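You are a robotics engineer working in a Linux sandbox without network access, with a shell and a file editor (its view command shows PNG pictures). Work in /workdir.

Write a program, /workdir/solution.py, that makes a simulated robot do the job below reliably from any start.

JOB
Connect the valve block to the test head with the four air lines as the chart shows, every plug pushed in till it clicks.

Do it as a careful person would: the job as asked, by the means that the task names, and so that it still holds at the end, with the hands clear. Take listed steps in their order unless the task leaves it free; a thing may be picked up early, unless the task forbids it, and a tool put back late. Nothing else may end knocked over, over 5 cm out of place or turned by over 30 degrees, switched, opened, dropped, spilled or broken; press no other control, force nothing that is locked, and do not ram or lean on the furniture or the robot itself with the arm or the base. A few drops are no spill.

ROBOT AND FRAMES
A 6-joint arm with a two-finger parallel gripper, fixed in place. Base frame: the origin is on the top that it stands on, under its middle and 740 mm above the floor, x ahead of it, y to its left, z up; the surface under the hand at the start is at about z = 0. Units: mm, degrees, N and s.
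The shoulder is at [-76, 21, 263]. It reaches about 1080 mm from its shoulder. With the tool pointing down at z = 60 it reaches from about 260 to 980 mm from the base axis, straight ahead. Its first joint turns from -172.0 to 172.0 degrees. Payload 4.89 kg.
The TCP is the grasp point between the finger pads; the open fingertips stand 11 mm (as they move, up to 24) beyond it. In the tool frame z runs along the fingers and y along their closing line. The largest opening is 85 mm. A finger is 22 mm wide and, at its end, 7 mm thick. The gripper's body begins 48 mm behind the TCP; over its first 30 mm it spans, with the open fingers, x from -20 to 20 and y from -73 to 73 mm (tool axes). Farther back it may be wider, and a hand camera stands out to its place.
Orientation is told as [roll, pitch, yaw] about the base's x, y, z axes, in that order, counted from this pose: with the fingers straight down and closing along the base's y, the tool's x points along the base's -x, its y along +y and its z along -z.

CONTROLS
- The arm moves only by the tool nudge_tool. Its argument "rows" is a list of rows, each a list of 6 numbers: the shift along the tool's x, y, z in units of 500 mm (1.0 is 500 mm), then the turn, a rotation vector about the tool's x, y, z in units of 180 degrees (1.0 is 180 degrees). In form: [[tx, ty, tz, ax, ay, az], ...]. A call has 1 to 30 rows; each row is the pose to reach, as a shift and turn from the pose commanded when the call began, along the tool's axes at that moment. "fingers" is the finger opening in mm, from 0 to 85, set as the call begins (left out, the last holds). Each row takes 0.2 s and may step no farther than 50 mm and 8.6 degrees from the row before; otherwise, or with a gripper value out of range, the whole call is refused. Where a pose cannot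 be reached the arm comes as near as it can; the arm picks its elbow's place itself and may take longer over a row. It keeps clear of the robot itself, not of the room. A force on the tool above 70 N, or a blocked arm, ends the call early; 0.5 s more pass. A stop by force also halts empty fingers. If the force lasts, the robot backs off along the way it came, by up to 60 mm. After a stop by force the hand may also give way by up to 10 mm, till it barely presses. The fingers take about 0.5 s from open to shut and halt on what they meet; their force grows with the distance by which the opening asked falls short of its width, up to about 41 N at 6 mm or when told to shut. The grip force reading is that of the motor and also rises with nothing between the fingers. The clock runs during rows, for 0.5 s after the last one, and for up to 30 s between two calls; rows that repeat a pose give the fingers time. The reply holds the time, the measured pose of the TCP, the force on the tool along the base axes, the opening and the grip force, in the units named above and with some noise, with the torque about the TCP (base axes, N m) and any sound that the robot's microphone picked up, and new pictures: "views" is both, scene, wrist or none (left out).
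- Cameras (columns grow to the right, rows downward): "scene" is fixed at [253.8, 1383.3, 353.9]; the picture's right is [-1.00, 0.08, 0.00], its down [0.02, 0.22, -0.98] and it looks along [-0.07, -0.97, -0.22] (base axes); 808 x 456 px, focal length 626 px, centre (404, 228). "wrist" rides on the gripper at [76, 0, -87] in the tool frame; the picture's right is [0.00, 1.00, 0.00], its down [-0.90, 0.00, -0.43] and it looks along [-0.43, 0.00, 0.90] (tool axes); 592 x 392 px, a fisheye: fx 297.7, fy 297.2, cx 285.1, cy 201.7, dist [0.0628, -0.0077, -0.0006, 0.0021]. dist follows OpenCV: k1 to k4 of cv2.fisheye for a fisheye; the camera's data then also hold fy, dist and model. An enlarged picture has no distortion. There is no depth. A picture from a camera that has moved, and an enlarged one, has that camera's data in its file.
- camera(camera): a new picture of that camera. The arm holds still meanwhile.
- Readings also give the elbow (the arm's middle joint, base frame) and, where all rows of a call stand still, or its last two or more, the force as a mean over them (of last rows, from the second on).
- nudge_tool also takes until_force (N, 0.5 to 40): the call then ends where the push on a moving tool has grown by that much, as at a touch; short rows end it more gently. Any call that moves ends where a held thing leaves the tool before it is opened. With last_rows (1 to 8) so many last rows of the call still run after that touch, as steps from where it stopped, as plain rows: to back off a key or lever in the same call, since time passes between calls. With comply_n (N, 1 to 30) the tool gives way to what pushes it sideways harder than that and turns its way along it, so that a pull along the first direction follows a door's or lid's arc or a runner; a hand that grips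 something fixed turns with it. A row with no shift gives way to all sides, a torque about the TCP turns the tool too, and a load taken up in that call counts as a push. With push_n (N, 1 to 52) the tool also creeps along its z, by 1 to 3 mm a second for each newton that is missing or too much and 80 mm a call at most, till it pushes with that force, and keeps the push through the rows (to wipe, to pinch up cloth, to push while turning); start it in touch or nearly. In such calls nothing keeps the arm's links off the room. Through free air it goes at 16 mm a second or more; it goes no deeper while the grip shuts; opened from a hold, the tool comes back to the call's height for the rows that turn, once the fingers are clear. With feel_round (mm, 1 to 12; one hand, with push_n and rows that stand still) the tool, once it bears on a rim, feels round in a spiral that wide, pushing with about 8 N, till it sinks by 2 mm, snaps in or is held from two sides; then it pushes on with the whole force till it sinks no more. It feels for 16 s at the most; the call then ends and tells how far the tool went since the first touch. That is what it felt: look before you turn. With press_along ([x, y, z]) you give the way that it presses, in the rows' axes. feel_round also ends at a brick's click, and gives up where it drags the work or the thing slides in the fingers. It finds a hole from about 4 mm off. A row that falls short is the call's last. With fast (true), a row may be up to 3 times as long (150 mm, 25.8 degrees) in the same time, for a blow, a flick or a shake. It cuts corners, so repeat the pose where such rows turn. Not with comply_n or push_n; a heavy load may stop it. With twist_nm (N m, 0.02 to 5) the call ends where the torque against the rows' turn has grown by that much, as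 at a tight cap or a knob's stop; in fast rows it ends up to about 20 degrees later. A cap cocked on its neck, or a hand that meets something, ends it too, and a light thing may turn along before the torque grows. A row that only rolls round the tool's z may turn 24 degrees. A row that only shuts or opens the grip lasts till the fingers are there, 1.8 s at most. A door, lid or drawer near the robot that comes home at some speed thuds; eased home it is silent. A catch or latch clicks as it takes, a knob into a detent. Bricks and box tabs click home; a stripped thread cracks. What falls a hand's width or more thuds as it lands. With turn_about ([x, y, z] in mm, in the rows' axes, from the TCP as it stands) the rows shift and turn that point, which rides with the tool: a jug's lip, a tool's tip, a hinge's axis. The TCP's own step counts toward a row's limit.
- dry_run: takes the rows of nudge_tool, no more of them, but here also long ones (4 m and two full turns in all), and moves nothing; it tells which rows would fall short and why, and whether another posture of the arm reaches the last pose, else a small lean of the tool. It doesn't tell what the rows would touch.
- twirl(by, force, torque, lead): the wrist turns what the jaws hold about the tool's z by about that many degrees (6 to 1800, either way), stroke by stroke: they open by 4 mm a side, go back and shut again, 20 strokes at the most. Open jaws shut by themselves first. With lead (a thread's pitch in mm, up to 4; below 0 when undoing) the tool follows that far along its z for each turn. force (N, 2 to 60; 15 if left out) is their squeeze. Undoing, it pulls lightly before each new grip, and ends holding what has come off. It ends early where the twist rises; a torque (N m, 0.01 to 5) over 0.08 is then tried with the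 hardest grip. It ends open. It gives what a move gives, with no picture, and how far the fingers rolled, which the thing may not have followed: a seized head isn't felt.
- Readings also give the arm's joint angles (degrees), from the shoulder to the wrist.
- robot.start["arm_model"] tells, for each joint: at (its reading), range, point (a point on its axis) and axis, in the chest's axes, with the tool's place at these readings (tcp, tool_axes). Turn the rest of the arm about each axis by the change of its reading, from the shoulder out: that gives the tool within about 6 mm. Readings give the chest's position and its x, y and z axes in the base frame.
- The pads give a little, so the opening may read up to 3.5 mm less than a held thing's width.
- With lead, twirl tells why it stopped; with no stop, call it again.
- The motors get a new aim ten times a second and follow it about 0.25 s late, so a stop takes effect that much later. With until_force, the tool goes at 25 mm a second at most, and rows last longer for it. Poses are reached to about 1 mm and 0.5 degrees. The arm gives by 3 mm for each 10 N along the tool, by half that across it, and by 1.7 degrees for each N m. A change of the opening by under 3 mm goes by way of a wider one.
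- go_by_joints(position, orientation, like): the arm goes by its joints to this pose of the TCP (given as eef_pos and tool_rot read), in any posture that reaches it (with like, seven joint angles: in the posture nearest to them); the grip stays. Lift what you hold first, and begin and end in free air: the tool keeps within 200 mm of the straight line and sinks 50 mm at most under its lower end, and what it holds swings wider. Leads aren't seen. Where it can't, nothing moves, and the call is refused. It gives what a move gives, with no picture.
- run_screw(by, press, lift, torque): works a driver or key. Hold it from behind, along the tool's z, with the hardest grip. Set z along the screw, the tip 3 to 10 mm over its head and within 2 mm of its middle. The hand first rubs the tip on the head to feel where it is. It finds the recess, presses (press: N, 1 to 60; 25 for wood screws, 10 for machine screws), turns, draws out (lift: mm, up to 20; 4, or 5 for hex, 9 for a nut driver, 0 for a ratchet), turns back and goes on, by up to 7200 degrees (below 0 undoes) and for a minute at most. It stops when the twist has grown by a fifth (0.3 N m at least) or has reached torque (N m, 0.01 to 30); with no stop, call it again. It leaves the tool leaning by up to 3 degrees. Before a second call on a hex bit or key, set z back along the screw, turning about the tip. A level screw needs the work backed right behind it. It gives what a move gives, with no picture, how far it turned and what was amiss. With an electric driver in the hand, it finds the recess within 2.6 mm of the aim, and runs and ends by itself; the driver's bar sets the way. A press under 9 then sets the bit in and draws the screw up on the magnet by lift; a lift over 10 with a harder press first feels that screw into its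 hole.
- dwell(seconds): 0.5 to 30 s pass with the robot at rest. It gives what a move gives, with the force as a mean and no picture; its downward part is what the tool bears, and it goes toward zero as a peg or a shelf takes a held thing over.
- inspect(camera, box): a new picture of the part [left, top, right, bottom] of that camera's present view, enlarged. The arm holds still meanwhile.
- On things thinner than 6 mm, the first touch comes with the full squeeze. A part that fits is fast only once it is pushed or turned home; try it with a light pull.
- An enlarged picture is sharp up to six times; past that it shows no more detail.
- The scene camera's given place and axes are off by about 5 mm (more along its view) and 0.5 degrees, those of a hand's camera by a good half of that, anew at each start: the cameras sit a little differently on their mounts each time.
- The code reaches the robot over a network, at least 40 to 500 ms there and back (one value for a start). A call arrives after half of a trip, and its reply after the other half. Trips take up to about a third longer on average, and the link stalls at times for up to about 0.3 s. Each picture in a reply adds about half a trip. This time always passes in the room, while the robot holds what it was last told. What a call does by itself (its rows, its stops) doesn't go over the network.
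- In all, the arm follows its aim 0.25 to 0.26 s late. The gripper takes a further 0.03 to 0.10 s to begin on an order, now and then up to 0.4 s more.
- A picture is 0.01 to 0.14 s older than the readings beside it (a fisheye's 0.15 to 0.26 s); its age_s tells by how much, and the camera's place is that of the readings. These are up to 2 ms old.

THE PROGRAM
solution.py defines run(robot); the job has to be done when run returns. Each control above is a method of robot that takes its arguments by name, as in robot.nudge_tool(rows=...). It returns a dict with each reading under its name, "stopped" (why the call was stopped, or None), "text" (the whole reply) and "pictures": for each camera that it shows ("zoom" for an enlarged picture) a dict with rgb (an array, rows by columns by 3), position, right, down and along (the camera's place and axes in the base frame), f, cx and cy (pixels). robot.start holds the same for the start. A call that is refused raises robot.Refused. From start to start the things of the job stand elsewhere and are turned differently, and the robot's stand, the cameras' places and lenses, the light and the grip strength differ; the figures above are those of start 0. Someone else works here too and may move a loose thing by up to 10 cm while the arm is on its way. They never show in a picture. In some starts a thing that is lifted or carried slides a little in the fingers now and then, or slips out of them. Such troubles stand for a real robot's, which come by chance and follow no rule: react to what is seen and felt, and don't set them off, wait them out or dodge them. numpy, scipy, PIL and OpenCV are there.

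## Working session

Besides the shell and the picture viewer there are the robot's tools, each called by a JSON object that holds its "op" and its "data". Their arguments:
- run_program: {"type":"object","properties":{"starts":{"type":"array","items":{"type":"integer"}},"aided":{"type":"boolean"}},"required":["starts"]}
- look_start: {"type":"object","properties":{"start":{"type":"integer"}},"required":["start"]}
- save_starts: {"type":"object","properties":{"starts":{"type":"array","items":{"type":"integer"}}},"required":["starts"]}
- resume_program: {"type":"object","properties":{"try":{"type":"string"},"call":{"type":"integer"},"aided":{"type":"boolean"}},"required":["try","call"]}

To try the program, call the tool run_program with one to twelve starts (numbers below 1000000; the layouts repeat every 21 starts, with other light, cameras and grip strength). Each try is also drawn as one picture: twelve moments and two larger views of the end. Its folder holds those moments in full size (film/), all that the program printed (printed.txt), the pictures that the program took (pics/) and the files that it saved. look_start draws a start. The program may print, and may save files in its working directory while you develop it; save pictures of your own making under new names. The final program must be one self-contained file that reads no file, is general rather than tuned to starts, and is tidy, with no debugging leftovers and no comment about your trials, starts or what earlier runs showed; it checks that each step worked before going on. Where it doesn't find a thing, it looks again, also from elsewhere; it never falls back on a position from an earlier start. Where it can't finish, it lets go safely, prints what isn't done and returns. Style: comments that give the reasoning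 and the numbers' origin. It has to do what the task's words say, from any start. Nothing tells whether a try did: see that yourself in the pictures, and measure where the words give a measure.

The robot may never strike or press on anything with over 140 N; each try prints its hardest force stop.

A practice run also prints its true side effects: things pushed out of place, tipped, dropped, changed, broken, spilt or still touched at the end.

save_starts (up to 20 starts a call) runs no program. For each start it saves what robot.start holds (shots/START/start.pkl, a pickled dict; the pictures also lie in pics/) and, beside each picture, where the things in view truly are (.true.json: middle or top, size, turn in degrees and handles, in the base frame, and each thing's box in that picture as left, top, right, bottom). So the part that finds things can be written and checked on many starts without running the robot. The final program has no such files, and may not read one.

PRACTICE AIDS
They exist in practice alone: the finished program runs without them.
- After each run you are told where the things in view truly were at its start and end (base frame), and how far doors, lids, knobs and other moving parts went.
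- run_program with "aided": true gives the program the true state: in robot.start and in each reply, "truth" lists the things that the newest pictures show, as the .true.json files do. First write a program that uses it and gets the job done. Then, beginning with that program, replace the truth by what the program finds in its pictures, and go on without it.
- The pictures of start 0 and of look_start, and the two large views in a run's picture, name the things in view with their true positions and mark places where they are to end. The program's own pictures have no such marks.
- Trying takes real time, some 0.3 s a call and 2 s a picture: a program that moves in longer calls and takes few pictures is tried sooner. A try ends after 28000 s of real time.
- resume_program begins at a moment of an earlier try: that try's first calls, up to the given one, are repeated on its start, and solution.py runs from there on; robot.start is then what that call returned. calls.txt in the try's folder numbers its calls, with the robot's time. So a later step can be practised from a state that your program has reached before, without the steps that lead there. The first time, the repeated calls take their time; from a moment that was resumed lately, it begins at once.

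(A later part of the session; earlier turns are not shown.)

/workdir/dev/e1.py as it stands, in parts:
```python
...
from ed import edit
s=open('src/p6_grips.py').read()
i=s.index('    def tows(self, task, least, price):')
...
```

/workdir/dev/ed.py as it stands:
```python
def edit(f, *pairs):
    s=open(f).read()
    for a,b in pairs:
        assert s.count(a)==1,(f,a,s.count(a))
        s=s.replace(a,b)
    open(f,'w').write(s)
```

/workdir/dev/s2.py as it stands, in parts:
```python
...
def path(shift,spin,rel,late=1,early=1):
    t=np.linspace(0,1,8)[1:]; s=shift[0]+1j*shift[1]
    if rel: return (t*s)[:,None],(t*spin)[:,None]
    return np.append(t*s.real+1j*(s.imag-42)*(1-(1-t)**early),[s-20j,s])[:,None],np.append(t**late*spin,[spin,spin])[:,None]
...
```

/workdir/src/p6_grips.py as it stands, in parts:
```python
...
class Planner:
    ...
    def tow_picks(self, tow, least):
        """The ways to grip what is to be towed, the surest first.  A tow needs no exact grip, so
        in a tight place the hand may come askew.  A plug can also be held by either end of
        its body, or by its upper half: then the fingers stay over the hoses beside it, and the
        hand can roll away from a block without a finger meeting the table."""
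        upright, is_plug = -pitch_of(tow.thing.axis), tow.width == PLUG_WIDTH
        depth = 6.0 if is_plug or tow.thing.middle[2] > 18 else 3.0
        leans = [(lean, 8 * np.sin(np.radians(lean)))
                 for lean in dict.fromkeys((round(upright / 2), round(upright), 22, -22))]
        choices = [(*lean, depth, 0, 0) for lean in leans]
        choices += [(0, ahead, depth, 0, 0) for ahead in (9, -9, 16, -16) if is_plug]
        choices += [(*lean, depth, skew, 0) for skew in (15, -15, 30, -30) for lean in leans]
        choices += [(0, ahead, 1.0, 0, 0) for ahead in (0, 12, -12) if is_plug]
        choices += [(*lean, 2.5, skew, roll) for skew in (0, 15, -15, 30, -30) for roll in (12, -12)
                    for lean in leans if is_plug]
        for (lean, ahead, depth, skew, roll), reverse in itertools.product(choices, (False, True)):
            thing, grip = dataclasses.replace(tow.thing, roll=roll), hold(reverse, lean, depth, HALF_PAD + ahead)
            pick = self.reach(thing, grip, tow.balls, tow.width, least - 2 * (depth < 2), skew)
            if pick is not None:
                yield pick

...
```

```bash
cd /workdir; cat src/p7_job.py
```

```text
# ---------------------------------------------------------------- the job

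PORT_NAMES = ([f"valve port {k}" for k in range(1, 5)]
              + [f"the head's {place} port" for place in ("first", "second", "third", "fourth")])
# Camera places and aims that show the bench in front of the blocks and behind them,
# and others for a line that those don't show.
SURVEY = (((-40, -250, 380), (-40, -100, 0)), ((150, 20, 400), (150, -10, 0)), ((340, -250, 380), (340, -100, 0)))
FARTHER = (((400, -420, 330), (480, -200, 0)), ((100, -400, 330), (100, -250, 0)),
           ((-200, -300, 330), (-280, -150, 0)), ((200, 170, 380), (200, 170, 0)))
# A port draws in a stem that is up to 1.6 mm off.  The fingers centre a plug sideways,
# so after a miss its height is the first thing to doubt.  Offsets (x, z) to try:
SEARCH = ((0, 0), (0, -2.2), (0, 2.2), (-2.2, 0), (2.2, 0), (0, -4.4), (0, 4.4),
          (-2, -2.2), (2, -2.2), (-2, 2.2), (2, 2.2))
MOST_STEPS = 60


class Job:
    def __init__(self, robot):
        self.arm = Arm(robot)
        self.room = Room(self.arm)
        self.planner = None
        self.wiring = {}  # colour: (valve port, head port)
        self.seated = set()  # ports whose plug has clicked and is still home
        self.lines = {}
        self.efforts = [0] * 8  # steps taken for each port
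        self.misses = [0] * 8  # failed grips and pushes since its line was last moved
        self.towed = [[] for _ in range(8)]  # see Task
        self.idle = 0  # rounds in a row in which nothing could be gripped
        self.random = np.random.default_rng(0)

    def prepare(self):
        self.arm.unfold()
        labels = measure_bench(self.arm, self.room, find_bench(self.arm, self.room))
        self.wiring = read_chart(self.arm, self.room, labels)
        self.planner = Planner(self.room)

    # ---- looking

    def sight(self, places, target, headings):
        view = self.room.look_from(places, target, headings)
        return [] if view is None else [Sight(view, self.room, self.arm.pose, 85)]

    def sights_of(self, target, headings):
        """Two views from near by, far enough apart to tell heights."""
        sights, ahead, side = [], direction(headings[0]), direction(headings[0] + 90)
        side = side * np.sign((self.arm.p - target) @ side + 1e-6)
        for sign in (1, -1):
            places = [target + height * (Z + sign * across * side - back * ahead) for height in (190, 260, 340)
                      for across, back in ((0.3, 0.15), (0.05, 0.15), (0.55, 0.15), (0.3, 0.6), (-0.2, 0.6))]
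            for earlier in sights:
                places = [p for p in places if norm(unit(p - target) - unit(earlier.view.pos - target)) > 0.33]
            sights += self.sight(places, target, headings)
        return sights

    def ends(self, line):
        """The line's known ends as (place, plug): those that are plugged in first, with no
        plug, then the loose plugs.  Failing these, the farthest point of its hose."""
        homes = [at_depth(port, HOME).middle for port in self.wiring[line.colour] if port in self.seated]
        plugs = [plug for plug in line.plugs if all(norm(plug.middle - home) > 20 for home in homes)]
        ends = [(home, None) for home in homes] + [(plug.middle, plug) for plug in plugs]
        return ends or [(line.points[norm(line.points - line.points.mean(0)).argmax()], None)]

    def survey(self):
        """Find all lines.  Where a plug is missing, look at the place where its hose ends."""
        sights = []
        for stations in (SURVEY[::1 if self.arm.p[0] < 150 else -1], FARTHER):
            for place, target in stations:
                place = place + self.random.uniform(-20, 20, 3)  # what one survey misses, the next may see
                sights += self.sight(self.room.around(place), target, (90, 270))
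            self.note_lines([Line(sights, colour, self.room) for colour in COLOURS])
            if len(self.lines) == 4:
                break
        for colour, line in list(self.lines.items()):
            ends = self.ends(line)
            if len(ends) == 1:
                end = line.course(ends[0][0])[-2]
                more = self.sights_of(np.append(end[:2], max(end[2], 0)), (90, 270, 180, 0))
                self.note_lines([Line(sights + more, colour, self.room)])

    def note_lines(self, lines):
        """A whole line has some 400 points; other colours that blend where they cross make up to 100."""
        self.lines.update({line.colour: line for line in lines})
        self.lines = {colour: line for colour, line in self.lines.items() if len(line.points) > 100}
        self.room.lines = {colour: line.balls() for colour, line in self.lines.items()}

    def look_closely(self, colour, thing, width, balls, heading):
        """A plug or a piece of hose measured from near by, and what lies round it; None if
        it isn't there any more."""
        sights = self.sights_of(thing.middle, (heading, heading + 40, heading - 40))
        if len(sights) < 2:
            return None
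        close = {c: Line(sights, c, self.room, near=thing.middle) for c in COLOURS}
        if width == PLUG_WIDTH:
            found = next((plug for plug in close[colour].plugs if norm(plug.middle - thing.middle) < 15), None)
        else:
            line = close.pop(colour)
            still_there = np.any(norm(line.points - thing.middle) < 4)
            found = line.piece(thing.middle) or (thing if still_there else None)
        if found is None:
            return None
        if width == HOSE_WIDTH:
            found.axis *= np.sign(found.axis @ thing.axis)
        # Two views can't tell the height of a hose that runs the way the camera has moved,
        # so what seems to be in the air counts only if the survey showed it too.
        near = np.concatenate([line.balls(but=found) for line in close.values()])
        near = near[(near[:, 2] < 15) | (cKDTree(balls[:, :3]).query(near[:, :3])[0] < 6)]
        # What the survey showed still counts, less its error of about 2 mm.
        return found, np.concatenate([balls - (0, 0, 0, 2), near])

    def check_ports(self):
        """Look at the plugs that have clicked, and strike off any that are no longer home."""
        self.arm.heard.clear()
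        for block in (range(4), range(4, 8)):
            doubtful = self.seated.intersection(block)
            for headings in ((90, 60, 120), (140, 40, 180)):
                sights = self.sights_of(PORTS[block].mean(0) - 30 * Y, headings) if doubtful else []
                for colour, ports in self.wiring.items():
                    for port in doubtful.intersection(ports):
                        home = at_depth(port, HOME)
                        plug = fit_plug(sights, colour, home.middle, home.axis)
                        seen = plug is not None and plug.misfit < 0.3
                        empty = any(ring_near(sight.view, PORTS[port], X) is not None for sight in sights)
                        # Pictures tell a plug's depth to about a mm; one that is loose stands 3 mm out or more.
                        if home.middle[1] - plug.middle[1] > 3 if seen else empty:
                            print(f"the {colour} plug has come out of {PORT_NAMES[port]}")
                            self.seated.remove(port)
                        if seen or empty:
                            doubtful.remove(port)

    # ---- choosing

    def balls_round(self, task):
        return np.concatenate([self.room.balls(but=task.line.colour), task.line.balls(but=task.plug)])

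    def least_room(self, task):
        """Fingers that brush a hose push it aside.  After a miss they are given more room,
        and when nothing else can be done, less."""
        return -0.5 + 1.5 * min(self.misses[task.port], 2) - 2.0 * self.idle

    def rough_pick(self, task):
        """A pick that looks possible in the survey's pictures, or None."""
        if task.plug is None or self.misses[task.port] >= 3:
            return None
        picks = self.planner.to_port(task, task.plug, self.balls_round(task), self.least_room(task) - 1)
        return next(picks, None)

    def loose_lines(self, but):
        return [line for colour, line in self.lines.items()
                if line is not but and not self.seated.issuperset(self.wiring[colour])]

    def jostling(self, task, shapes, lifted=False):
        """How much the other loose lines are upset if this one takes these shapes in turn;
        `lifted` if its ends rise to the ports."""
        harm = 0.0
        for other in self.loose_lines(but=task.line):
            # A line that lies in front is pushed toward the edge, unless this one rides over it.
            lying = other.solid[other.solid[:, 2] < 12]
            before, after = (front_of(points, lying[:, 0]) for points in (task.course, shapes))
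            pushed = (lying[:, 1] < before + 3) & (before < np.inf) & (after - HOSE_WIDTH < lying[:, 1])
            push = 0.2 * (lying[pushed, 1] - after[pushed]) + 2 * np.maximum(TABLE_FRONT + 90 - after[pushed], 0)
            harm += push.max(initial=0) * (0.2 if task.line.lies_on(other) else 1)
            # A line that lies on this one is dragged along, and slides down a lifted hose toward the edge.
            gaps = [norm(shapes[0] - place) for place in other.lies_on(task.line)]
            under = [gap.argmin() for gap in gaps if gap.min() < 30]  # farther off, colours have blended
            drag = norm(shapes[:, under] - shapes[0, under]).max(initial=0)
            harm += 0.3 * drag + 2 * lifted * np.clip(drag - 40, 0, 50)
            # A plug under a hose can't be gripped.
            harm += sum(20 for plug in other.plugs if plug.middle[2] < 25 and norm(shapes[-1] - plug.middle).min() < 30)
        return harm

    def tows(self, task):
        """The ways to tow this end.  The more steps it has taken already, the more freely they are chosen."""
        freedom = 6.0 * max(self.efforts[task.port] - 1, 0)
        return self.planner.tows(task, self.least_room(task) + 0.5,
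                                 lambda shapes: 0.5 * self.jostling(task, shapes) - freedom * self.random.random())

    def harm(self, task):
        """What doing this task and then the line's other end would make harder, in the units of `cost`."""
        shapes, harm = task.outcome(), 0.0
        if not task.tied:
            # A hose that is pushed along bows out, and the other end has to be gripped next.
            room = min(task.course[:, 1].min(), TABLE_FRONT + 50)
            harm += 4 * max(room - shapes[..., 1].min(), 0)
            course = ndimage.zoom(shapes[-1, ::-1], (56 / 15, 1), order=1)
            harm += 0.8 * (40 - self.planner.openness(course[:1], self.room.balls(but=task.line.colour))[0])
            second = Task(task.line, sum(self.wiring[task.line.colour]) - task.port, None, course, True)
            shapes = np.concatenate([shapes, second.outcome()[:, ::-1]])
        return harm + self.jostling(task, shapes, lifted=True)

    def tasks_of(self, line):
        """The line's loose ends, each with its port.  The left end goes to the valve block;
        of a line that is bent to a U, the end that is on the left once the U faces the ports."""
        ports = [port for port in self.wiring[line.colour] if port not in self.seated]
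        ends = self.ends(line)[:2]
        course = line.course(*(place for place, _ in ends))
        sides = [(ends[1][1] if len(ends) == 2 else None, course[::-1]), (ends[0][1], course)][:len(ports)]
        sides.sort(key=lambda side: (coil(side[1]) < 0, 2 * side[1][0, 0] - side[1][5, 0]))
        under = [other for other in self.lines.values() if other is not line and other.lies_on(line)]
        return [Task(line, port, *side, len(ports) == 1, self.towed[port], under) for port, side in zip(ports, sides)]

    def cost(self, task):
        """The lower, the sooner.  A plug that needs a tow first costs about 50 more.

        A line that is plugged in at both ends makes a U that reaches to the table's front
        edge and pushes loose lines off it.  So the lines are taken from the front to the
        back, each at both ends before the next, unless that does more harm.  Before that,
        plugs are brought out of places where they would be shut in, upper lines first.
        Most urgent is a line that could fall, by sliding or by springing open."""
        if task.slipping():
            cost = -500
        elif task.shut_in():
            under = any(other in task.under for other in self.loose_lines(but=task.line))
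            cost = -400 if task.wound() else -190 if under else -240
        else:
            cost = self.harm(task) + 0.3 * np.median(task.course[:, 1]) - 40 * task.tied
        near_edge = np.clip(TABLE_FRONT + 70 - task.course[:, 1].min(), 0, 60)
        return cost - 1.5 * near_edge + 30 * self.efforts[task.port]

    def walled_in(self, task):
        """Whether this end of a loose line lies well beyond where the hand can get, as by the robot's foot."""
        if task.tied or self.efforts[task.port] >= 3 or self.planner.openness(task.course[0]) > -45:
            return False
        return task.plug is None or not any(self.planner.to_port(task, task.plug, np.zeros((0, 4)), 0))

    def tasks(self):
        """What could be done next, the cheapest first."""
        tasks = [task for line in self.lines.values() for task in self.tasks_of(line)]
        costs, lowest, ready = {task.port: self.cost(task) for task in tasks}, np.inf, []
        # A tow adds to the cost, the more the poorer it is.  It takes long to plan,
        # so that is done only for tasks that could still come first.
        for task in sorted(tasks, key=lambda task: costs[task.port]):
            if self.rough_pick(task) is None:
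                costs[task.port] += 40
                if costs[task.port] < lowest:
                    costs[task.port] += 2 * max(20 - next((tow.score for tow, _ in self.tows(task)), -100), 0)
            else:
                ready.append(task)
            lowest = min(lowest, costs[task.port])
        # A line that is plugged in can't be pulled along any more, so an end that is walled in comes out first.
        for task, end in itertools.product(ready, tasks):
            if end.line is task.line and self.walled_in(end):
                costs[end.port] = min(costs[end.port], costs[task.port] - 1)
        self.dev_costs = [(costs[task.port], task) for task in tasks]  # DEV
        return sorted(tasks, key=lambda task: costs[task.port])

    # ---- handling

    def grip(self, picks, width):
        """Grip by the first of these picks that the arm can get to.  Returns the pick; False
        if the fingers don't get hold of a thing this wide; None if the arm gets to none."""
        arm = self.arm
        for pick in picks:
            way = self.room.way_to(backed_off(pick.pose, 35), pick.opening)
            if way is None or not arm.robot_allows(way + [pick.pose] + pick.path):
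                continue
            if arm.follow(way, fingers=pick.opening) and arm.go(*backed_off(pick.pose, 17)):
                if arm.feel([pick.pose], 5, 5.0) and norm(arm.p - pick.pose[0]) > 2:  # off, with nothing in the way
                    arm.feel([pick.pose], 5, 5.0)
                if norm(arm.p - pick.pose[0]) < 2.5:
                    arm.go(fingers=0, hold=2)
                    if self.holds(width):
                        return pick
            self.let_go(pick.opening)
            return False
        return None

    def holds(self, width):
        return width - 3.5 < self.arm.gap < width + 1.5

    def let_go(self, opening=RELEASE):
        self.arm.go(fingers=max(opening, self.arm.gap), hold=2)
        self.arm.go(*backed_off(self.arm.pose, 45))

    def tip_in_hand(self, colour, plug, port):
        """The place of the held plug's tip in the tool's axes, from a picture of it in front
        of its port; `plug` tells how it was gripped.  None if no plug of this colour is there."""
        arm = self.arm
        view = arm.look()
        held = Plug(arm.p + arm.R @ plug.middle, arm.R @ plug.axis)
        pixels = view.project([held.middle - 25 * Y, PORTS[port], held.middle + 12 * X, held.middle - 12 * X])
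        seen = slip_seen(arm.view(arm.zoom("wrist", arm.picture, pixels, 12, 100)), colour, held)
        if seen is None:
            return None
        # The shaded edge reads 0.9 mm short, give or take 0.6.  A plug slides along its
        # axis (some 4 mm) more readily than it sits too high or low (1.5 mm).
        slip, across = seen[0] + 0.9, seen[1]
        share = across * (0, 4.0 ** 2, 1.5 ** 2)
        return plug.middle + STEM_END * plug.axis + (abs(slip) > 1.5) * slip * share / (share @ across) @ arm.R

    def push_in(self, port, tip, R):
        """Push the held plug into its port; True once it has clicked.  `tip` is its tip in
        the tool's axes, R the hand's orientation."""
        arm = self.arm

        def place(depth):
            return PORTS[port] + aside + depth * Y - R @ tip

        def depth():
            return (arm.p + arm.R @ tip)[1]

        def push(force):
            """The arm gives by about 3 mm, so it aims that much beyond home."""
            arm.go(place(HOME + 4), R, step=1.0, until_force=force, hold=2)

        def clicked():
            return any("snap" in sound for sound in arm.heard[heard:])

        aside, heard = np.zeros(3), len(arm.heard)
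        arm.go(place(-9), R)
        for x, z in SEARCH:
            aside = x * X + z * Z
            if not (arm.go(place(-3), R, step=10.0) and self.holds(PLUG_WIDTH)):
                break
            # The latch takes 9 to 13 N; over 20 N the plug slides in the fingers.
            for force in (13, 20, 20):
                before = depth()
                push(force)
                if clicked():
                    return True
                if depth() < 2 or (force == 20 and depth() < before + 1.5):
                    break
            # Nearly home but no click: it is held askew, or has slid back so that the fingers
            # meet the block first.  A new grip farther back mends both.
            if depth() > 7:
                arm.go(arm.p - 1.0 * Y, R)
                arm.go(fingers=PLUG_WIDTH + 5, hold=2)
                arm.go(arm.p - 5 * Y, R)
                arm.go(fingers=0, hold=2)
                if self.holds(PLUG_WIDTH) and not clicked():
                    push(20)
                if clicked():
                    return True
                break
            arm.go(place(-5), R, step=5.0)
        arm.go(place(LINED_UP), R, step=10.0)
        return False

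    def connect(self, task):
        """Pick the plug up and push it in; None if it turns out that it can't be gripped."""
        arm, colour, port = self.arm, task.line.colour, task.port
        pick = self.rough_pick(task)
        if pick is None:
            return None
        seen = self.look_closely(colour, task.plug, PLUG_WIDTH, self.balls_round(task), hand_angles(pick.pose[1])[0])
        pick = seen and self.grip(self.planner.to_port(task, *seen, self.least_room(task), True), PLUG_WIDTH)
        if not pick:
            return None if seen and pick is None else False
        # The fingers centre the plug between them.
        plug = Plug((seen[0].middle - arm.p) @ arm.R * (1, 0, 1), unit(seen[0].axis @ arm.R * (1, 0, 1)))
        if arm.follow(pick.path, step=20.0):
            tip = self.tip_in_hand(colour, plug, port)
            if tip is not None and self.push_in(port, tip, pick.path[-1][1]):
                self.seated.add(port)
                print(f"the {colour} plug has clicked into {PORT_NAMES[port]}")
            elif self.holds(PLUG_WIDTH):  # let go here, the hose would spring away
                arm.follow(pick.path[::-1] + [raised(pick.pose, 10)], step=20.0)
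        self.let_go()
        return port in self.seated

    def tow(self, task):
        """Bring a plug into the open; None if no way is found."""
        colour, least, tried = task.line.colour, self.least_room(task), []
        for tow, pick in self.tows(task):
            # A much poorer tow may do harm; it waits till there is nothing else to do.
            if len(tried) >= 3 or (tried and tow.score < tried[0].score - 40 and not self.idle):
                break
            if any(tow.thing is other.thing for other in tried) or not any(self.planner.to_drop(tow, [pick], colour)):
                continue
            tried.append(tow)
            seen = self.look_closely(colour, tow.thing, tow.width, tow.balls, hand_angles(pick.pose[1])[0])
            if seen is None:
                continue
            self.dev_tow(task, tow)  # DEV
            tow = dataclasses.replace(tow, thing=seen[0], balls=seen[1])
            pick = self.grip(self.planner.to_drop(tow, self.planner.tow_picks(tow, least), colour), tow.width)
            if pick:
                # Seated plugs come out at 9 N, so the tow ends where the hose snags.
                if not self.arm.feel(pick.path, 9, 20.0) and self.holds(tow.width):
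                    self.arm.feel([raised(pick.pose, 12)], 9, 20.0)
                self.let_go(pick.opening)
                self.towed[task.port].append(task.course[0])
                print(f"the {colour} line has been moved to free its plug")
            if pick is not None:
                return bool(pick)
        return None

    def step(self):
        """Look, and work on the most pressing task that can be worked on; False if there is none."""
        self.survey()
        if any(len(self.ends(line)) > 2 for line in self.lines.values()):
            self.check_ports()
        for task in self.tasks():
            done = self.connect(task)
            if done is None:
                done = self.tow(task)
                if done:
                    self.misses[task.port] = 0
            self.efforts[task.port] += 1
            self.misses[task.port] += done is False
            if done is not None:
                return True
        return False

    def work(self):
        for _ in range(MOST_STEPS):
            # A plug that comes out pops.
            if len(self.seated) == 8 or any("pop" in sound for sound in self.arm.heard):
                self.check_ports()
            if len(self.seated) == 8:
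                return
            try:
                self.idle = 0 if self.step() else self.idle + 1
            except (self.arm.robot.Refused, ValueError, IndexError) as error:  # or pictures that make no sense
                print(f"a step has been given up: {error}")
                self.withdraw()
                self.idle += 1
            if self.idle >= 5:
                raise Trouble("no plug is left that can be seen and gripped")
        raise Trouble("too many steps have failed")

    def withdraw(self):
        """Let go of whatever is held, and leave the hand high over the bench."""
        if self.arm.gap < RELEASE:
            self.let_go()
        if self.arm.p[2] < 150:
            self.arm.go(self.arm.p + (150 - self.arm.p[2]) * Z)

    def report(self):
        if not self.wiring:
            print("not done: no line is connected")
        for colour, ports in self.wiring.items():
            for port in set(ports) - self.seated:
                print(f"not done: the {colour} line isn't in {PORT_NAMES[port]}")
        if len(self.seated) == 8:
            print("all four lines are connected as the chart shows")


def run(robot):
    job = Job(robot)
    try:
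        job.prepare()
        job.work()
    except (Trouble, robot.Refused) as trouble:
        print(f"stopped: {trouble}")
    job.withdraw()
    job.report()
```

```bash
cd /workdir; cat runs/064_start3057/dev.txt | cut -c1-220 | head -150
```

```text
bench [574.7 235.    0. ] 179.97 [ 0.5   3.46  3.39  0.02 -0.14  0.24] {'r': (3, 5), 'g': (2, 7), 'y': (1, 4), 'b': (0, 6)}
     by (283 -49 10) w 7.0 shift (40 -69) -30 lift 35 22 score 0 True
     ODD grip skew 15 roll 0 w 7.0 open 27 gap 5.0 -> True
the yellow line has been moved to free its plug
  t29 tow yellow 4 (327 -23 7) seen -> True
     t 74 heard None stop stopped in row 4: the force on the tool changed by as much a F (0 -0 1) at (403 -178 26) gap 26.2
     lean -18 room 12.0 slip [-0.0, 0.0] [-0.2 13.2 -0.6 F1 snap]
the red plug has clicked into the head's second port
  t64 connect red 5 (412 -179 7) -10 -> True
     by (-146 -142 7) w 14.0 shift (-22 123) 0 lift 35 22 score 26 True
     ODD grip skew -30 roll -12 w 14.0 open 43 gap 13.7 -> True
the red line has been moved to free its plug
  t106 tow red 3 (-146 -142 7) seen -> True
     t 153 heard None stop stopped in row 4: the force on the tool changed by as much a F (0 -0 2) at (-161 -8 26) gap 26.3
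     lean 18 room 10.8 slip [-0.0, 0.0] [-0.2 13.8 0.3 F11 snap]
the red plug has clicked into valve port 4
  t140 connect red 3 (-169 -3 7) 157 -> True
     by (192 -246 10) w 7.0 shift (-22 39) 0 lift 47 28 score 9 True
     ODD grip skew -30 roll 0 w 7.0 open 36 gap 5.3 -> True
the blue line has been moved to free its plug
  t181 tow blue 6 (304 -108 7) seen -> True
     at (352 -217 97)     grip -> None 0 []
  t223 connect blue 6 (346 -153 7) 32 -> None
     by (346 -153 7) w 14.0 shift (34 29) 0 lift 47 28 score 28 True
the blue line has been moved to free its plug
  t231 tow blue 6 (346 -153 7) seen -> True
     lean -18 room 4.9 slip [0.0, -0.0] [-0.5 8.1 1.1 F1] [-0.2 9.6 0.7 F0] [-0.4 11.7 0.7 F15] [-0.3 12.1 0.7 F12] [-0.3 12.1 0.7 F-0] [0.3 9.9 -0.1 F-0] [0.2 9.8 -0.1 F0] [-0.1 11.5 -0.6 F0 snap]
the yellow plug has clicked into the head's first port
  t272 connect yellow 4 (408 -161 7) -1 -> True
     lean -30 room 12.0 slip [0.0, 0.0] [-0.3 10.3 0.8 F-3] [-0.6 12.0 -0.3 F10 snap]
the blue plug has clicked into the head's third port
  t327 connect blue 6 (338 -212 7) 11 -> True
     by (3 -34 11) w 7.0 shift (-14 -79) 60 lift 35 22 score 26 True
     ODD grip skew -30 roll 0 w 7.0 open 36 gap 5.1 -> True
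the blue line has been moved to free its plug
  t370 tow blue 0 (-39 -9 7) seen -> True
     lean 18 room 12.0 slip [-0.0, 0.0] [-0.3 13.1 -0.1 F11 snap]
the yellow plug has clicked into valve port 2
  t404 connect yellow 1 (-69 -169 7) 159 -> True
     by (-61 -82 8) w 14.0 shift (-34 -29) 0 lift 35 22 score 38 True
     t 453 heard None stop stopped in row 4: the force on the tool changed by as much a F (1 0 0) at (-59 -88 34) gap 26.1
     ODD grip skew 0 roll -12 w 14.0 open 26 gap 13.4 -> True
the blue line has been moved to free its plug
  t440 tow blue 0 (-61 -82 8) seen -> True
     by (-68 -77 7) w 14.0 shift (-63 -108) 0 lift 35 22 score 33 True
     gap 0.0 for 14.0
     at (-57 -94 77)     grip -> False 1 [(22, np.float64(0.2), np.float64(34.03847577293368))]
     ODD grip skew -15 roll -12 w 14.0 open 34 gap 33.9 -> False
  t472 tow blue 0 (-68 -77 7) seen -> False
     by (-20 -77 13) w 7.0 shift (-14 -79) 0 lift 35 22 score 28 True
the blue line has been moved to free its plug
  t500 tow blue 0 (-66 -72 8) seen -> True
     lean -30 room 12.0 slip [0.0, 0.0] [-0.7 10.5 0.9 F-4] [-0.5 11.7 -0.1 F9] [-0.5 11.7 0.1 F6] [-0.5 11.7 0.1 F-0] [0.3 10.6 0.4 F-0] [0.3 10.4 0.4 F0] [-0.5 12.5 -0.4 F9 snap]
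the green plug has clicked into the head's fourth port
  t542 connect green 7 (473 -80 7) -5 -> True
     by (-89 -39 7) w 14.0 shift (14 -79) 60 lift 35 22 score 24 True
the green line has been moved to free its plug
  t594 tow green 2 (-89 -39 7) seen -> True
     by (-88 -76 7) w 14.0 shift (8 -44) 30 lift 35 22 score 33 True
the green line has been moved to free its plug
  t628 tow green 2 (-88 -76 7) seen -> True
     by (-88 -77 7) w 14.0 shift (63 -108) 60 lift 35 22 score 18 True
the green line has been moved to free its plug
  t660 tow green 2 (-88 -77 7) seen -> True
     by (-63 -55 7) w 14.0 shift (-23 -39) 30 lift 35 22 score 43 True
     gap 0.2 for 14.0
     at (-92 -78 68)     grip -> False 1 [(-22, np.float64(2.1), np.float64(43.32050807568877))]
     ODD grip skew 30 roll -12 w 14.0 open 43 gap 43.4 -> False
  t696 tow green 2 (-63 -55 7) seen -> False
     by (88 -90 17) w 7.0 shift (23 -39) 30 lift 35 22 score 2 True
     at (115 -76 113)     grip -> None 0 []
  t723 tow blue 0 (-53 -35 7) seen -> None
     by (-61 -49 7) w 14.0 shift (-22 -123) 60 lift 35 22 score 30 True
     ODD grip skew 30 roll -12 w 14.0 open 43 gap 12.4 -> True
     t 753 heard None stop stopped in row 2: the held thing left the tool; the commande F (-1 0 -0) at (-69 -56 40) gap 0.0
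the green line has been moved to free its plug
  t737 tow green 2 (-61 -49 7) seen -> True
     by (87 -88 18) w 7.0 shift (40 -69) 30 lift 35 22 score -5 True
     at (90 -150 107)     grip -> None 0 []
     by (234 -186 22) w 7.0 shift (80 0) 30 lift 35 22 score -34 True
the blue line has been moved to free its plug
  t774 tow blue 0 (-48 -23 7) seen -> True
     by (73 -75 27) w 7.0 shift (23 -39) 60 lift 35 22 score 43 True
the blue line has been moved to free its plug
  t826 tow blue 0 (12 -41 10) seen -> True
     by (9 -40 9) w 14.0 shift (-117 -43) 30 lift 35 22 score 50 True
     gap 0.0 for 14.0
     at (-3 -45 79)     grip -> False 1 [(14, np.float64(0.0), np.float64(39.32050807568877))]
     ODD grip skew -30 roll -12 w 14.0 open 39 gap 40.2 -> False
  t858 tow blue 0 (9 -40 9) seen -> False
     by (100 -103 28) w 7.0 shift (-40 -69) 30 lift 35 22 score 3 True
the blue line has been moved to free its plug
  t885 tow blue 0 (10 -38 10) seen -> True
     by (327 -168 13) w 7.0 shift (40 69) -60 lift 35 22 score -72 False
the green line has been moved to free its plug
  t933 tow green 2 (23 -25 7) seen -> True
     by (-23 -70 9) w 14.0 shift (-40 -69) 0 lift 35 22 score 81 True
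     gap 0.0 for 14.0
     at (-26 -71 82)     grip -> False 1 [(0, np.float64(-2.2), np.float64(26.0))]
  t966 tow blue 0 (-23 -70 9) seen -> False
     by (-21 -69 11) w 14.0 shift (-40 -69) 0 lift 35 22 score 88 True
     at (-122 -114 101)     grip -> None 0 []
     by (21 -92 26) w 7.0 shift (-75 -27) 0 lift 35 22 score 86 True
the blue line has been moved to free its plug
  t993 tow blue 0 (-21 -69 11) seen -> True
     by (-31 -70 9) w 14.0 shift (-96 -80) -30 lift 35 22 score 75 True
the blue line has been moved to free its plug
  t1040 tow blue 0 (-31 -70 9) seen -> True
     lean 18 room 12.0 slip [0.0, 0.0] [-0.2 10.9 -0.3 F-7] [-0.4 10.8 -0.0 F9] [-0.3 10.9 0.2 F9] [-0.3 10.9 0.2 F-0] [-1.0 8.7 -0.4 F-1] [-0.5 8.5 -0.5 F0] [-0.0 12.0 0.8 F14 snap]
the blue plug has clicked into valve port 1
  t1074 connect blue 0 (-50 -98 10) 156 -> True
     by (-56 -47 7) w 14.0 shift (22 -123) 30 lift 35 22 score 54 True
the green line has been moved to free its plug
  t1120 tow green 2 (-56 -47 7) seen -> True
     lean 18 room 12.0 slip [0.0, 0.0] [1.0 -1.9 -0.6 F1] [-0.5 10.8 0.2 F13] [-0.3 12.4 -0.1 F10 snap]
the green plug has clicked into valve port 3
  t1155 connect green 2 (-51 -161 7) -166 -> True
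all four lines are connected as the chart shows
```

```bash
cd /workdir; cat dev/y7.py; grep -h "ODD grip" runs/06[24]_*/dev.txt | awk '{print $4,$6,$8,$NF}' | sort | uniq -c; OMP_NUM_THREADS=1 timeout 500 python dev/y7.py
```

```text
from u1 import *
import time
from scipy.interpolate import CubicSpline
np.set_printoptions(precision=0,suppress=True,linewidth=170)
def made(job,c,way,heading):
    way=np.array(way,float); at=along(way); pts=CubicSpline(at,way)(np.arange(0,at[-1],1.5)); print('length',along(pts)[-1])
    pts=pts+np.random.default_rng(1).normal(0,.5,pts.shape)
    job.note_lines([mkline(c,(pts,[(way[-1],direction(heading))]))])
def rep(job):
    t0=time.time(); job.tasks(); print('time',round(time.time()-t0,1))
    for c,T in sorted(job.dev_costs,key=lambda x:x[0]):
        print('  ',T.line.colour,T.port,T.course[0],along(T.course)[-1],'cost',round(c),'pick',job.rough_pick(T) is not None)
        print('      spots',[(k,len(p),hand_angles(p[0].pose[1]),round(p[0].opening)) for k,t,p in job.planner.tow_spots(T,0)])
        for tow,pick in itertools.islice(job.tows(T),4): print('      tow',tow.thing.middle,tow.shift,tow.spin,round(tow.score),tow.partial,tow.after[0],any(job.planner.to_drop(tow,[pick],T.line.colour)))
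job=job_at('062_start3009',607)
made(job,'green',[(80,-13,40),(80,-40,39),(70,-75,25),(35,-75,8),(30,-45,4),(80,-32,4),(170,-33,4),(300,-40,4),(400,-24,4),(430,-22,6),(456,-22,7)],0); rep(job)
job=job_at('062_start3014',324); job.seated.add(7)
made(job,'green',[(350,-13,40),(350,-40,39),(360,-100,28),(400,-145,20),(450,-190,5),(495,-180,4),(495,-140,4),(450,-130,4),(390,-145,4),(335,-110,4),(321,-55,5),(320,-24,8)],90); rep(job)
      1 -15 -12 14.0 False
      1 -15 0 7.0 True
      1 -30 -12 14.0 False
      1 -30 -12 14.0 True
      1 -30 0 14.0 True
      2 -30 0 7.0 True
      2 -30 12 14.0 True
      1 0 -12 14.0 True
      3 0 12 14.0 True
      1 15 -12 14.0 True
      2 15 0 7.0 True
      2 15 12 14.0 True
      1 30 -12 14.0 False
      1 30 -12 14.0 True
      1 30 0 7.0 True
length 572.996930016021
time 0.4
   green 7 [456. -22.   7.] 569.0173285716396 cost -10 pick False
      spots [(0, 11, array([ 0., -0., 12.]), 26), (27, 3, array([-4., -0.,  0.]), 19)]
      tow [456. -22.   7.] [-14. -79.   0.] 0 36 False [ 438. -102.    7.] True
      tow [456. -22.   7.] [ 14. -79.   0.] 0 36 False [ 461. -100.    7.] True
      tow [456. -22.   7.] [-40. -69.   0.] 0 36 False [415. -92.   7.] True
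      tow [456. -22.   7.] [ 40. -69.   0.] 0 34 False [478. -87.   7.] True
length 578.260145689132
time 0.5
   green 2 [320. -24.   8.] 572.9879764772144 cost -165 pick False
      spots [(7, 3, array([111.,  -0.,   0.]), 12), (19, 12, array([-161.,   -0.,    0.]), 19), (23, 12, array([172.,  -0.,   0.]), 19), (43, 12, array([-43.,  -4.,   0.]), 19)]
      tow [328. -96.   4.] [ 75. -27.   0.] 60 0 False [346. -87.   7.] True
      tow [ 431. -135.    4.] [-235.   86.    0.] 30 0 False [ 76. -98.   7.] True
      tow [328. -96.   4.] [320.   0.   0.] -60 -2 False [704. -48.   7.] True
      tow [328. -96.   4.] [-117.  -43.    0.] 60 -3 True [ 159. -106.    7.] True
```

```bash
cd /workdir; cat dev/x_v2.py; cat dev/ed.py
```

```text
import pickle, time
LOG = []
_Job = dict(vars(Job))
_take = Arm.take


def P(v):
    return "(" + " ".join(f"{a:.0f}" for a in v) + ")"


def take(self, reply):
    _take(self, reply)
    for key in reply:
        if "leant" in key:
            print("     !!! t", round(reply["t"]), key, P(self.p), P(hand_angles(self.R)))
    self.calls = getattr(self, "calls", 0) + 1
    if getattr(self, "verbose", None) is not None:
        self.verbose.append((self.p, self.R, self.force, self.gap, reply.get("heard"), self.stopped))
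    elif reply.get("heard") or self.stopped:
        print("     t", round(reply["t"]), "heard", reply.get("heard"), "stop", str(self.stopped)[:60], "F", P(self.force), "at", P(self.p), "gap", self.gap)


Arm.take = take


def survey(self):
    _Job["survey"](self)
    LOG.append(dict(kind="survey", t=self.arm.reply["t"], seated=set(self.seated), lines={c: (l.points, [(p.middle, p.axis) for p in l.plugs]) for c, l in self.lines.items()}))
    pickle.dump(LOG, open("log.pkl", "wb"))


def connect(self, task):
    LOG.append(dict(kind="connect", colour=task.line.colour, port=task.port, course=task.course))
    t = self.arm.reply["t"]
    r = _Job["connect"](self, task)
    LOG[-1]["result"] = r
    if r is not None or self.arm.reply["t"] > t:
        print(f"  t{t:.0f} connect", task.line.colour, task.port, P(task.plug.middle), round(heading_of(task.plug.axis)), "->", r)
    return r


def tow(self, task):
    t = self.arm.reply["t"]
    r = _Job["tow"](self, task)
    print(f"  t{t:.0f} tow", task.line.colour, task.port, P(task.course[0]), "seen" if task.plug else "unseen", "->", r)
    return r


def dev_tow(self, task, tow):
    LOG.append(dict(kind="tow", colour=task.line.colour, course=task.course, at=tow.thing.middle, shift=tow.shift, spin=tow.spin, after=tow.after, tied=task.tied))
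    print("     by", P(tow.thing.middle), "w", tow.width, "shift", P(tow.shift[:2]), tow.spin, "lift", round(tow.lift), round(tow.height), "score", round(tow.score), not tow.partial)


def grip(self, picks, width):
    seen = []
    def each():
        for p in picks:
            seen.append(p)
            yield p
    r = _Job["grip"](self, each(), width)
    if not r:
        print("     at", P(self.arm.p), end="")
        print("     grip ->", r, len(seen), [(round(hand_angles(p.grip[1])[1]), round(p.room, 1), p.opening) for p in seen[-1:]])
    if seen and getattr(seen[-1], "grip", None) is not None:
        skew, roll = ODD.get(id(seen[-1].pose[1]), (0, 0, 0))[:2]
        if skew or roll:
            print("     ODD grip skew", skew, "roll", roll, "w", width, "open", round(seen[-1].opening), "gap", self.arm.gap, "->", bool(r))
    self.last_pick = r
    return r


ODD = {}
_reach = Planner.reach


def reach(self, thing, grip, balls, width, least, skew=0):
    r = _reach(self, thing, grip, balls, width, least, skew)
    if r is not None:
        ODD[id(r.pose[1])] = (skew, thing.roll, r.pose[1])
    return r


Planner.reach = reach


def holds(self, width):
    r = _Job["holds"](self, width)
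    if not r:
        print("     gap", self.arm.gap, "for", width)
    return r


def look_closely(self, *a):
    r = _Job["look_closely"](self, *a)
    if r is not None:
        LOG.append(dict(kind="close", t=self.arm.reply["t"], thing=(r[0].middle, r[0].axis), balls=r[1].astype(np.float32)))
    if r is None:
        print("     close look failed", a[0], P(a[1].middle), "t", round(self.arm.reply["t"]))
    return r


def tip_in_hand(self, colour, plug, port):
    r = _Job["tip_in_hand"](self, colour, plug, port)
    self.slip = None if r is None else (self.arm.R @ (r - plug.middle - STEM_END * plug.axis)).round(1)[1:].tolist()
    if r is None:
        print("     no plug seen in hand t", round(self.arm.reply["t"]))
    return r


def push_in(self, port, tip, R):
    arm = self.arm
    arm.verbose = []
    r = _Job["push_in"](self, port, tip, R)
    log, arm.verbose = arm.verbose, None
    out = [f"[{' '.join(f'{a:.1f}' for a in p + Rr @ tip - PORTS[port])} F{-F[1]:.0f}{' ' + str(h) if h else ''}]" for p, Rr, F, g, h, st in log if (p + Rr @ tip)[1] > -2 or st or h]
    print("     lean", round(hand_angles(self.last_pick.grip[1])[1]), "room", round(self.last_pick.room, 1), "slip", self.slip, *out)
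    return r


def tasks(self):
    r = _Job["tasks"](self)
    LOG.append(dict(kind="costs", costs=[(t.line.colour, t.port, round(c)) for c, t in self.dev_costs]))
    return r


for f in (tasks, survey, connect, tow, dev_tow, grip, holds, look_closely, tip_in_hand, push_in):
    setattr(Job, f.__name__, f)
MOST_STEPS = 40
_print = print


def print(*a, **k):
    with open("dev.txt", "a") as f:
        _print(*a, **k, file=f)
    if str(a[0]).startswith(("all ", "not done", "stopped", "a step")) or "come out" in str(a[0]):
        _print(*a, **k)


_run = run


def run(robot):
    _prepare = Job.prepare
    def prepare(self):
        _prepare(self)
        print("bench", self.arm.origin.round(1), heading_of(self.arm.axes[:, 0]).round(2), self.arm.camera_error.round(2), {c[0]: tuple(map(int, p)) for c, p in self.wiring.items()})
        LOG.append(dict(kind="bench", origin=self.arm.origin, axes=self.arm.axes, err=self.arm.camera_error, chart=self.room.chart, wiring=self.wiring, start={k: v for k, v in robot.start.items() if k != "pictures"}))
    Job.prepare = prepare
    try:
        _run(robot)
    finally:
        pickle.dump(LOG, open("log.pkl", "wb"))
def edit(f, *pairs):
    s=open(f).read()
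    for a,b in pairs:
        assert s.count(a)==1,(f,a,s.count(a))
        s=s.replace(a,b)
    open(f,'w').write(s)
```

```bash
cd /workdir; python - <<'E'
import sys; sys.path.insert(0,'dev')
from ed import edit
edit('src/p6_grips.py',
('''        hand can roll away from a block without a finger meeting the table."""''',
 '''        hand can roll away from a block without a finger meeting the table.  Askew, only one
        corner of each finger bears, and if that hand leans too, the higher one misses the plug."""'''),
('''                    for lean in leans if is_plug]''',
 '''                    for lean in leans if is_plug and (skew == 0 or abs(lean[0]) < 8)]'''))
E
cp -r src bak/src_v14
OMP_NUM_THREADS=1 timeout 500 python dev/y7.py | head -8
cat src/p*.py | grep -v "# DEV" > solution.py; awk 'length>120' solution.py; grep -n -i -E "dev|debug|truth|pickle" solution.py; python -m py_compile solution.py && echo ok; python -m pyflakes solution.py 2>&1 | head; cp solution.py bak/final_v14.py; wc solution.py
```

```text
length 572.996930016021
time 0.4
   green 7 [456. -22.   7.] 569.0173285716396 cost -10 pick False
      spots [(0, 5, array([ 0., -0., 12.]), 26), (27, 3, array([-4., -0.,  0.]), 19)]
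      tow [456. -22.   7.] [-14. -79.   0.] 0 36 False [ 438. -102.    7.] True
      tow [456. -22.   7.] [ 14. -79.   0.] 0 36 False [ 461. -100.    7.] True
      tow [456. -22.   7.] [-40. -69.   0.] 0 36 False [415. -92.   7.] True
      tow [456. -22.   7.] [ -63. -108.    0.] 0 34 False [ 393. -131.    7.] True
ok
python3.13: No module named pyflakes
  2159  14703 112169 solution.py
```

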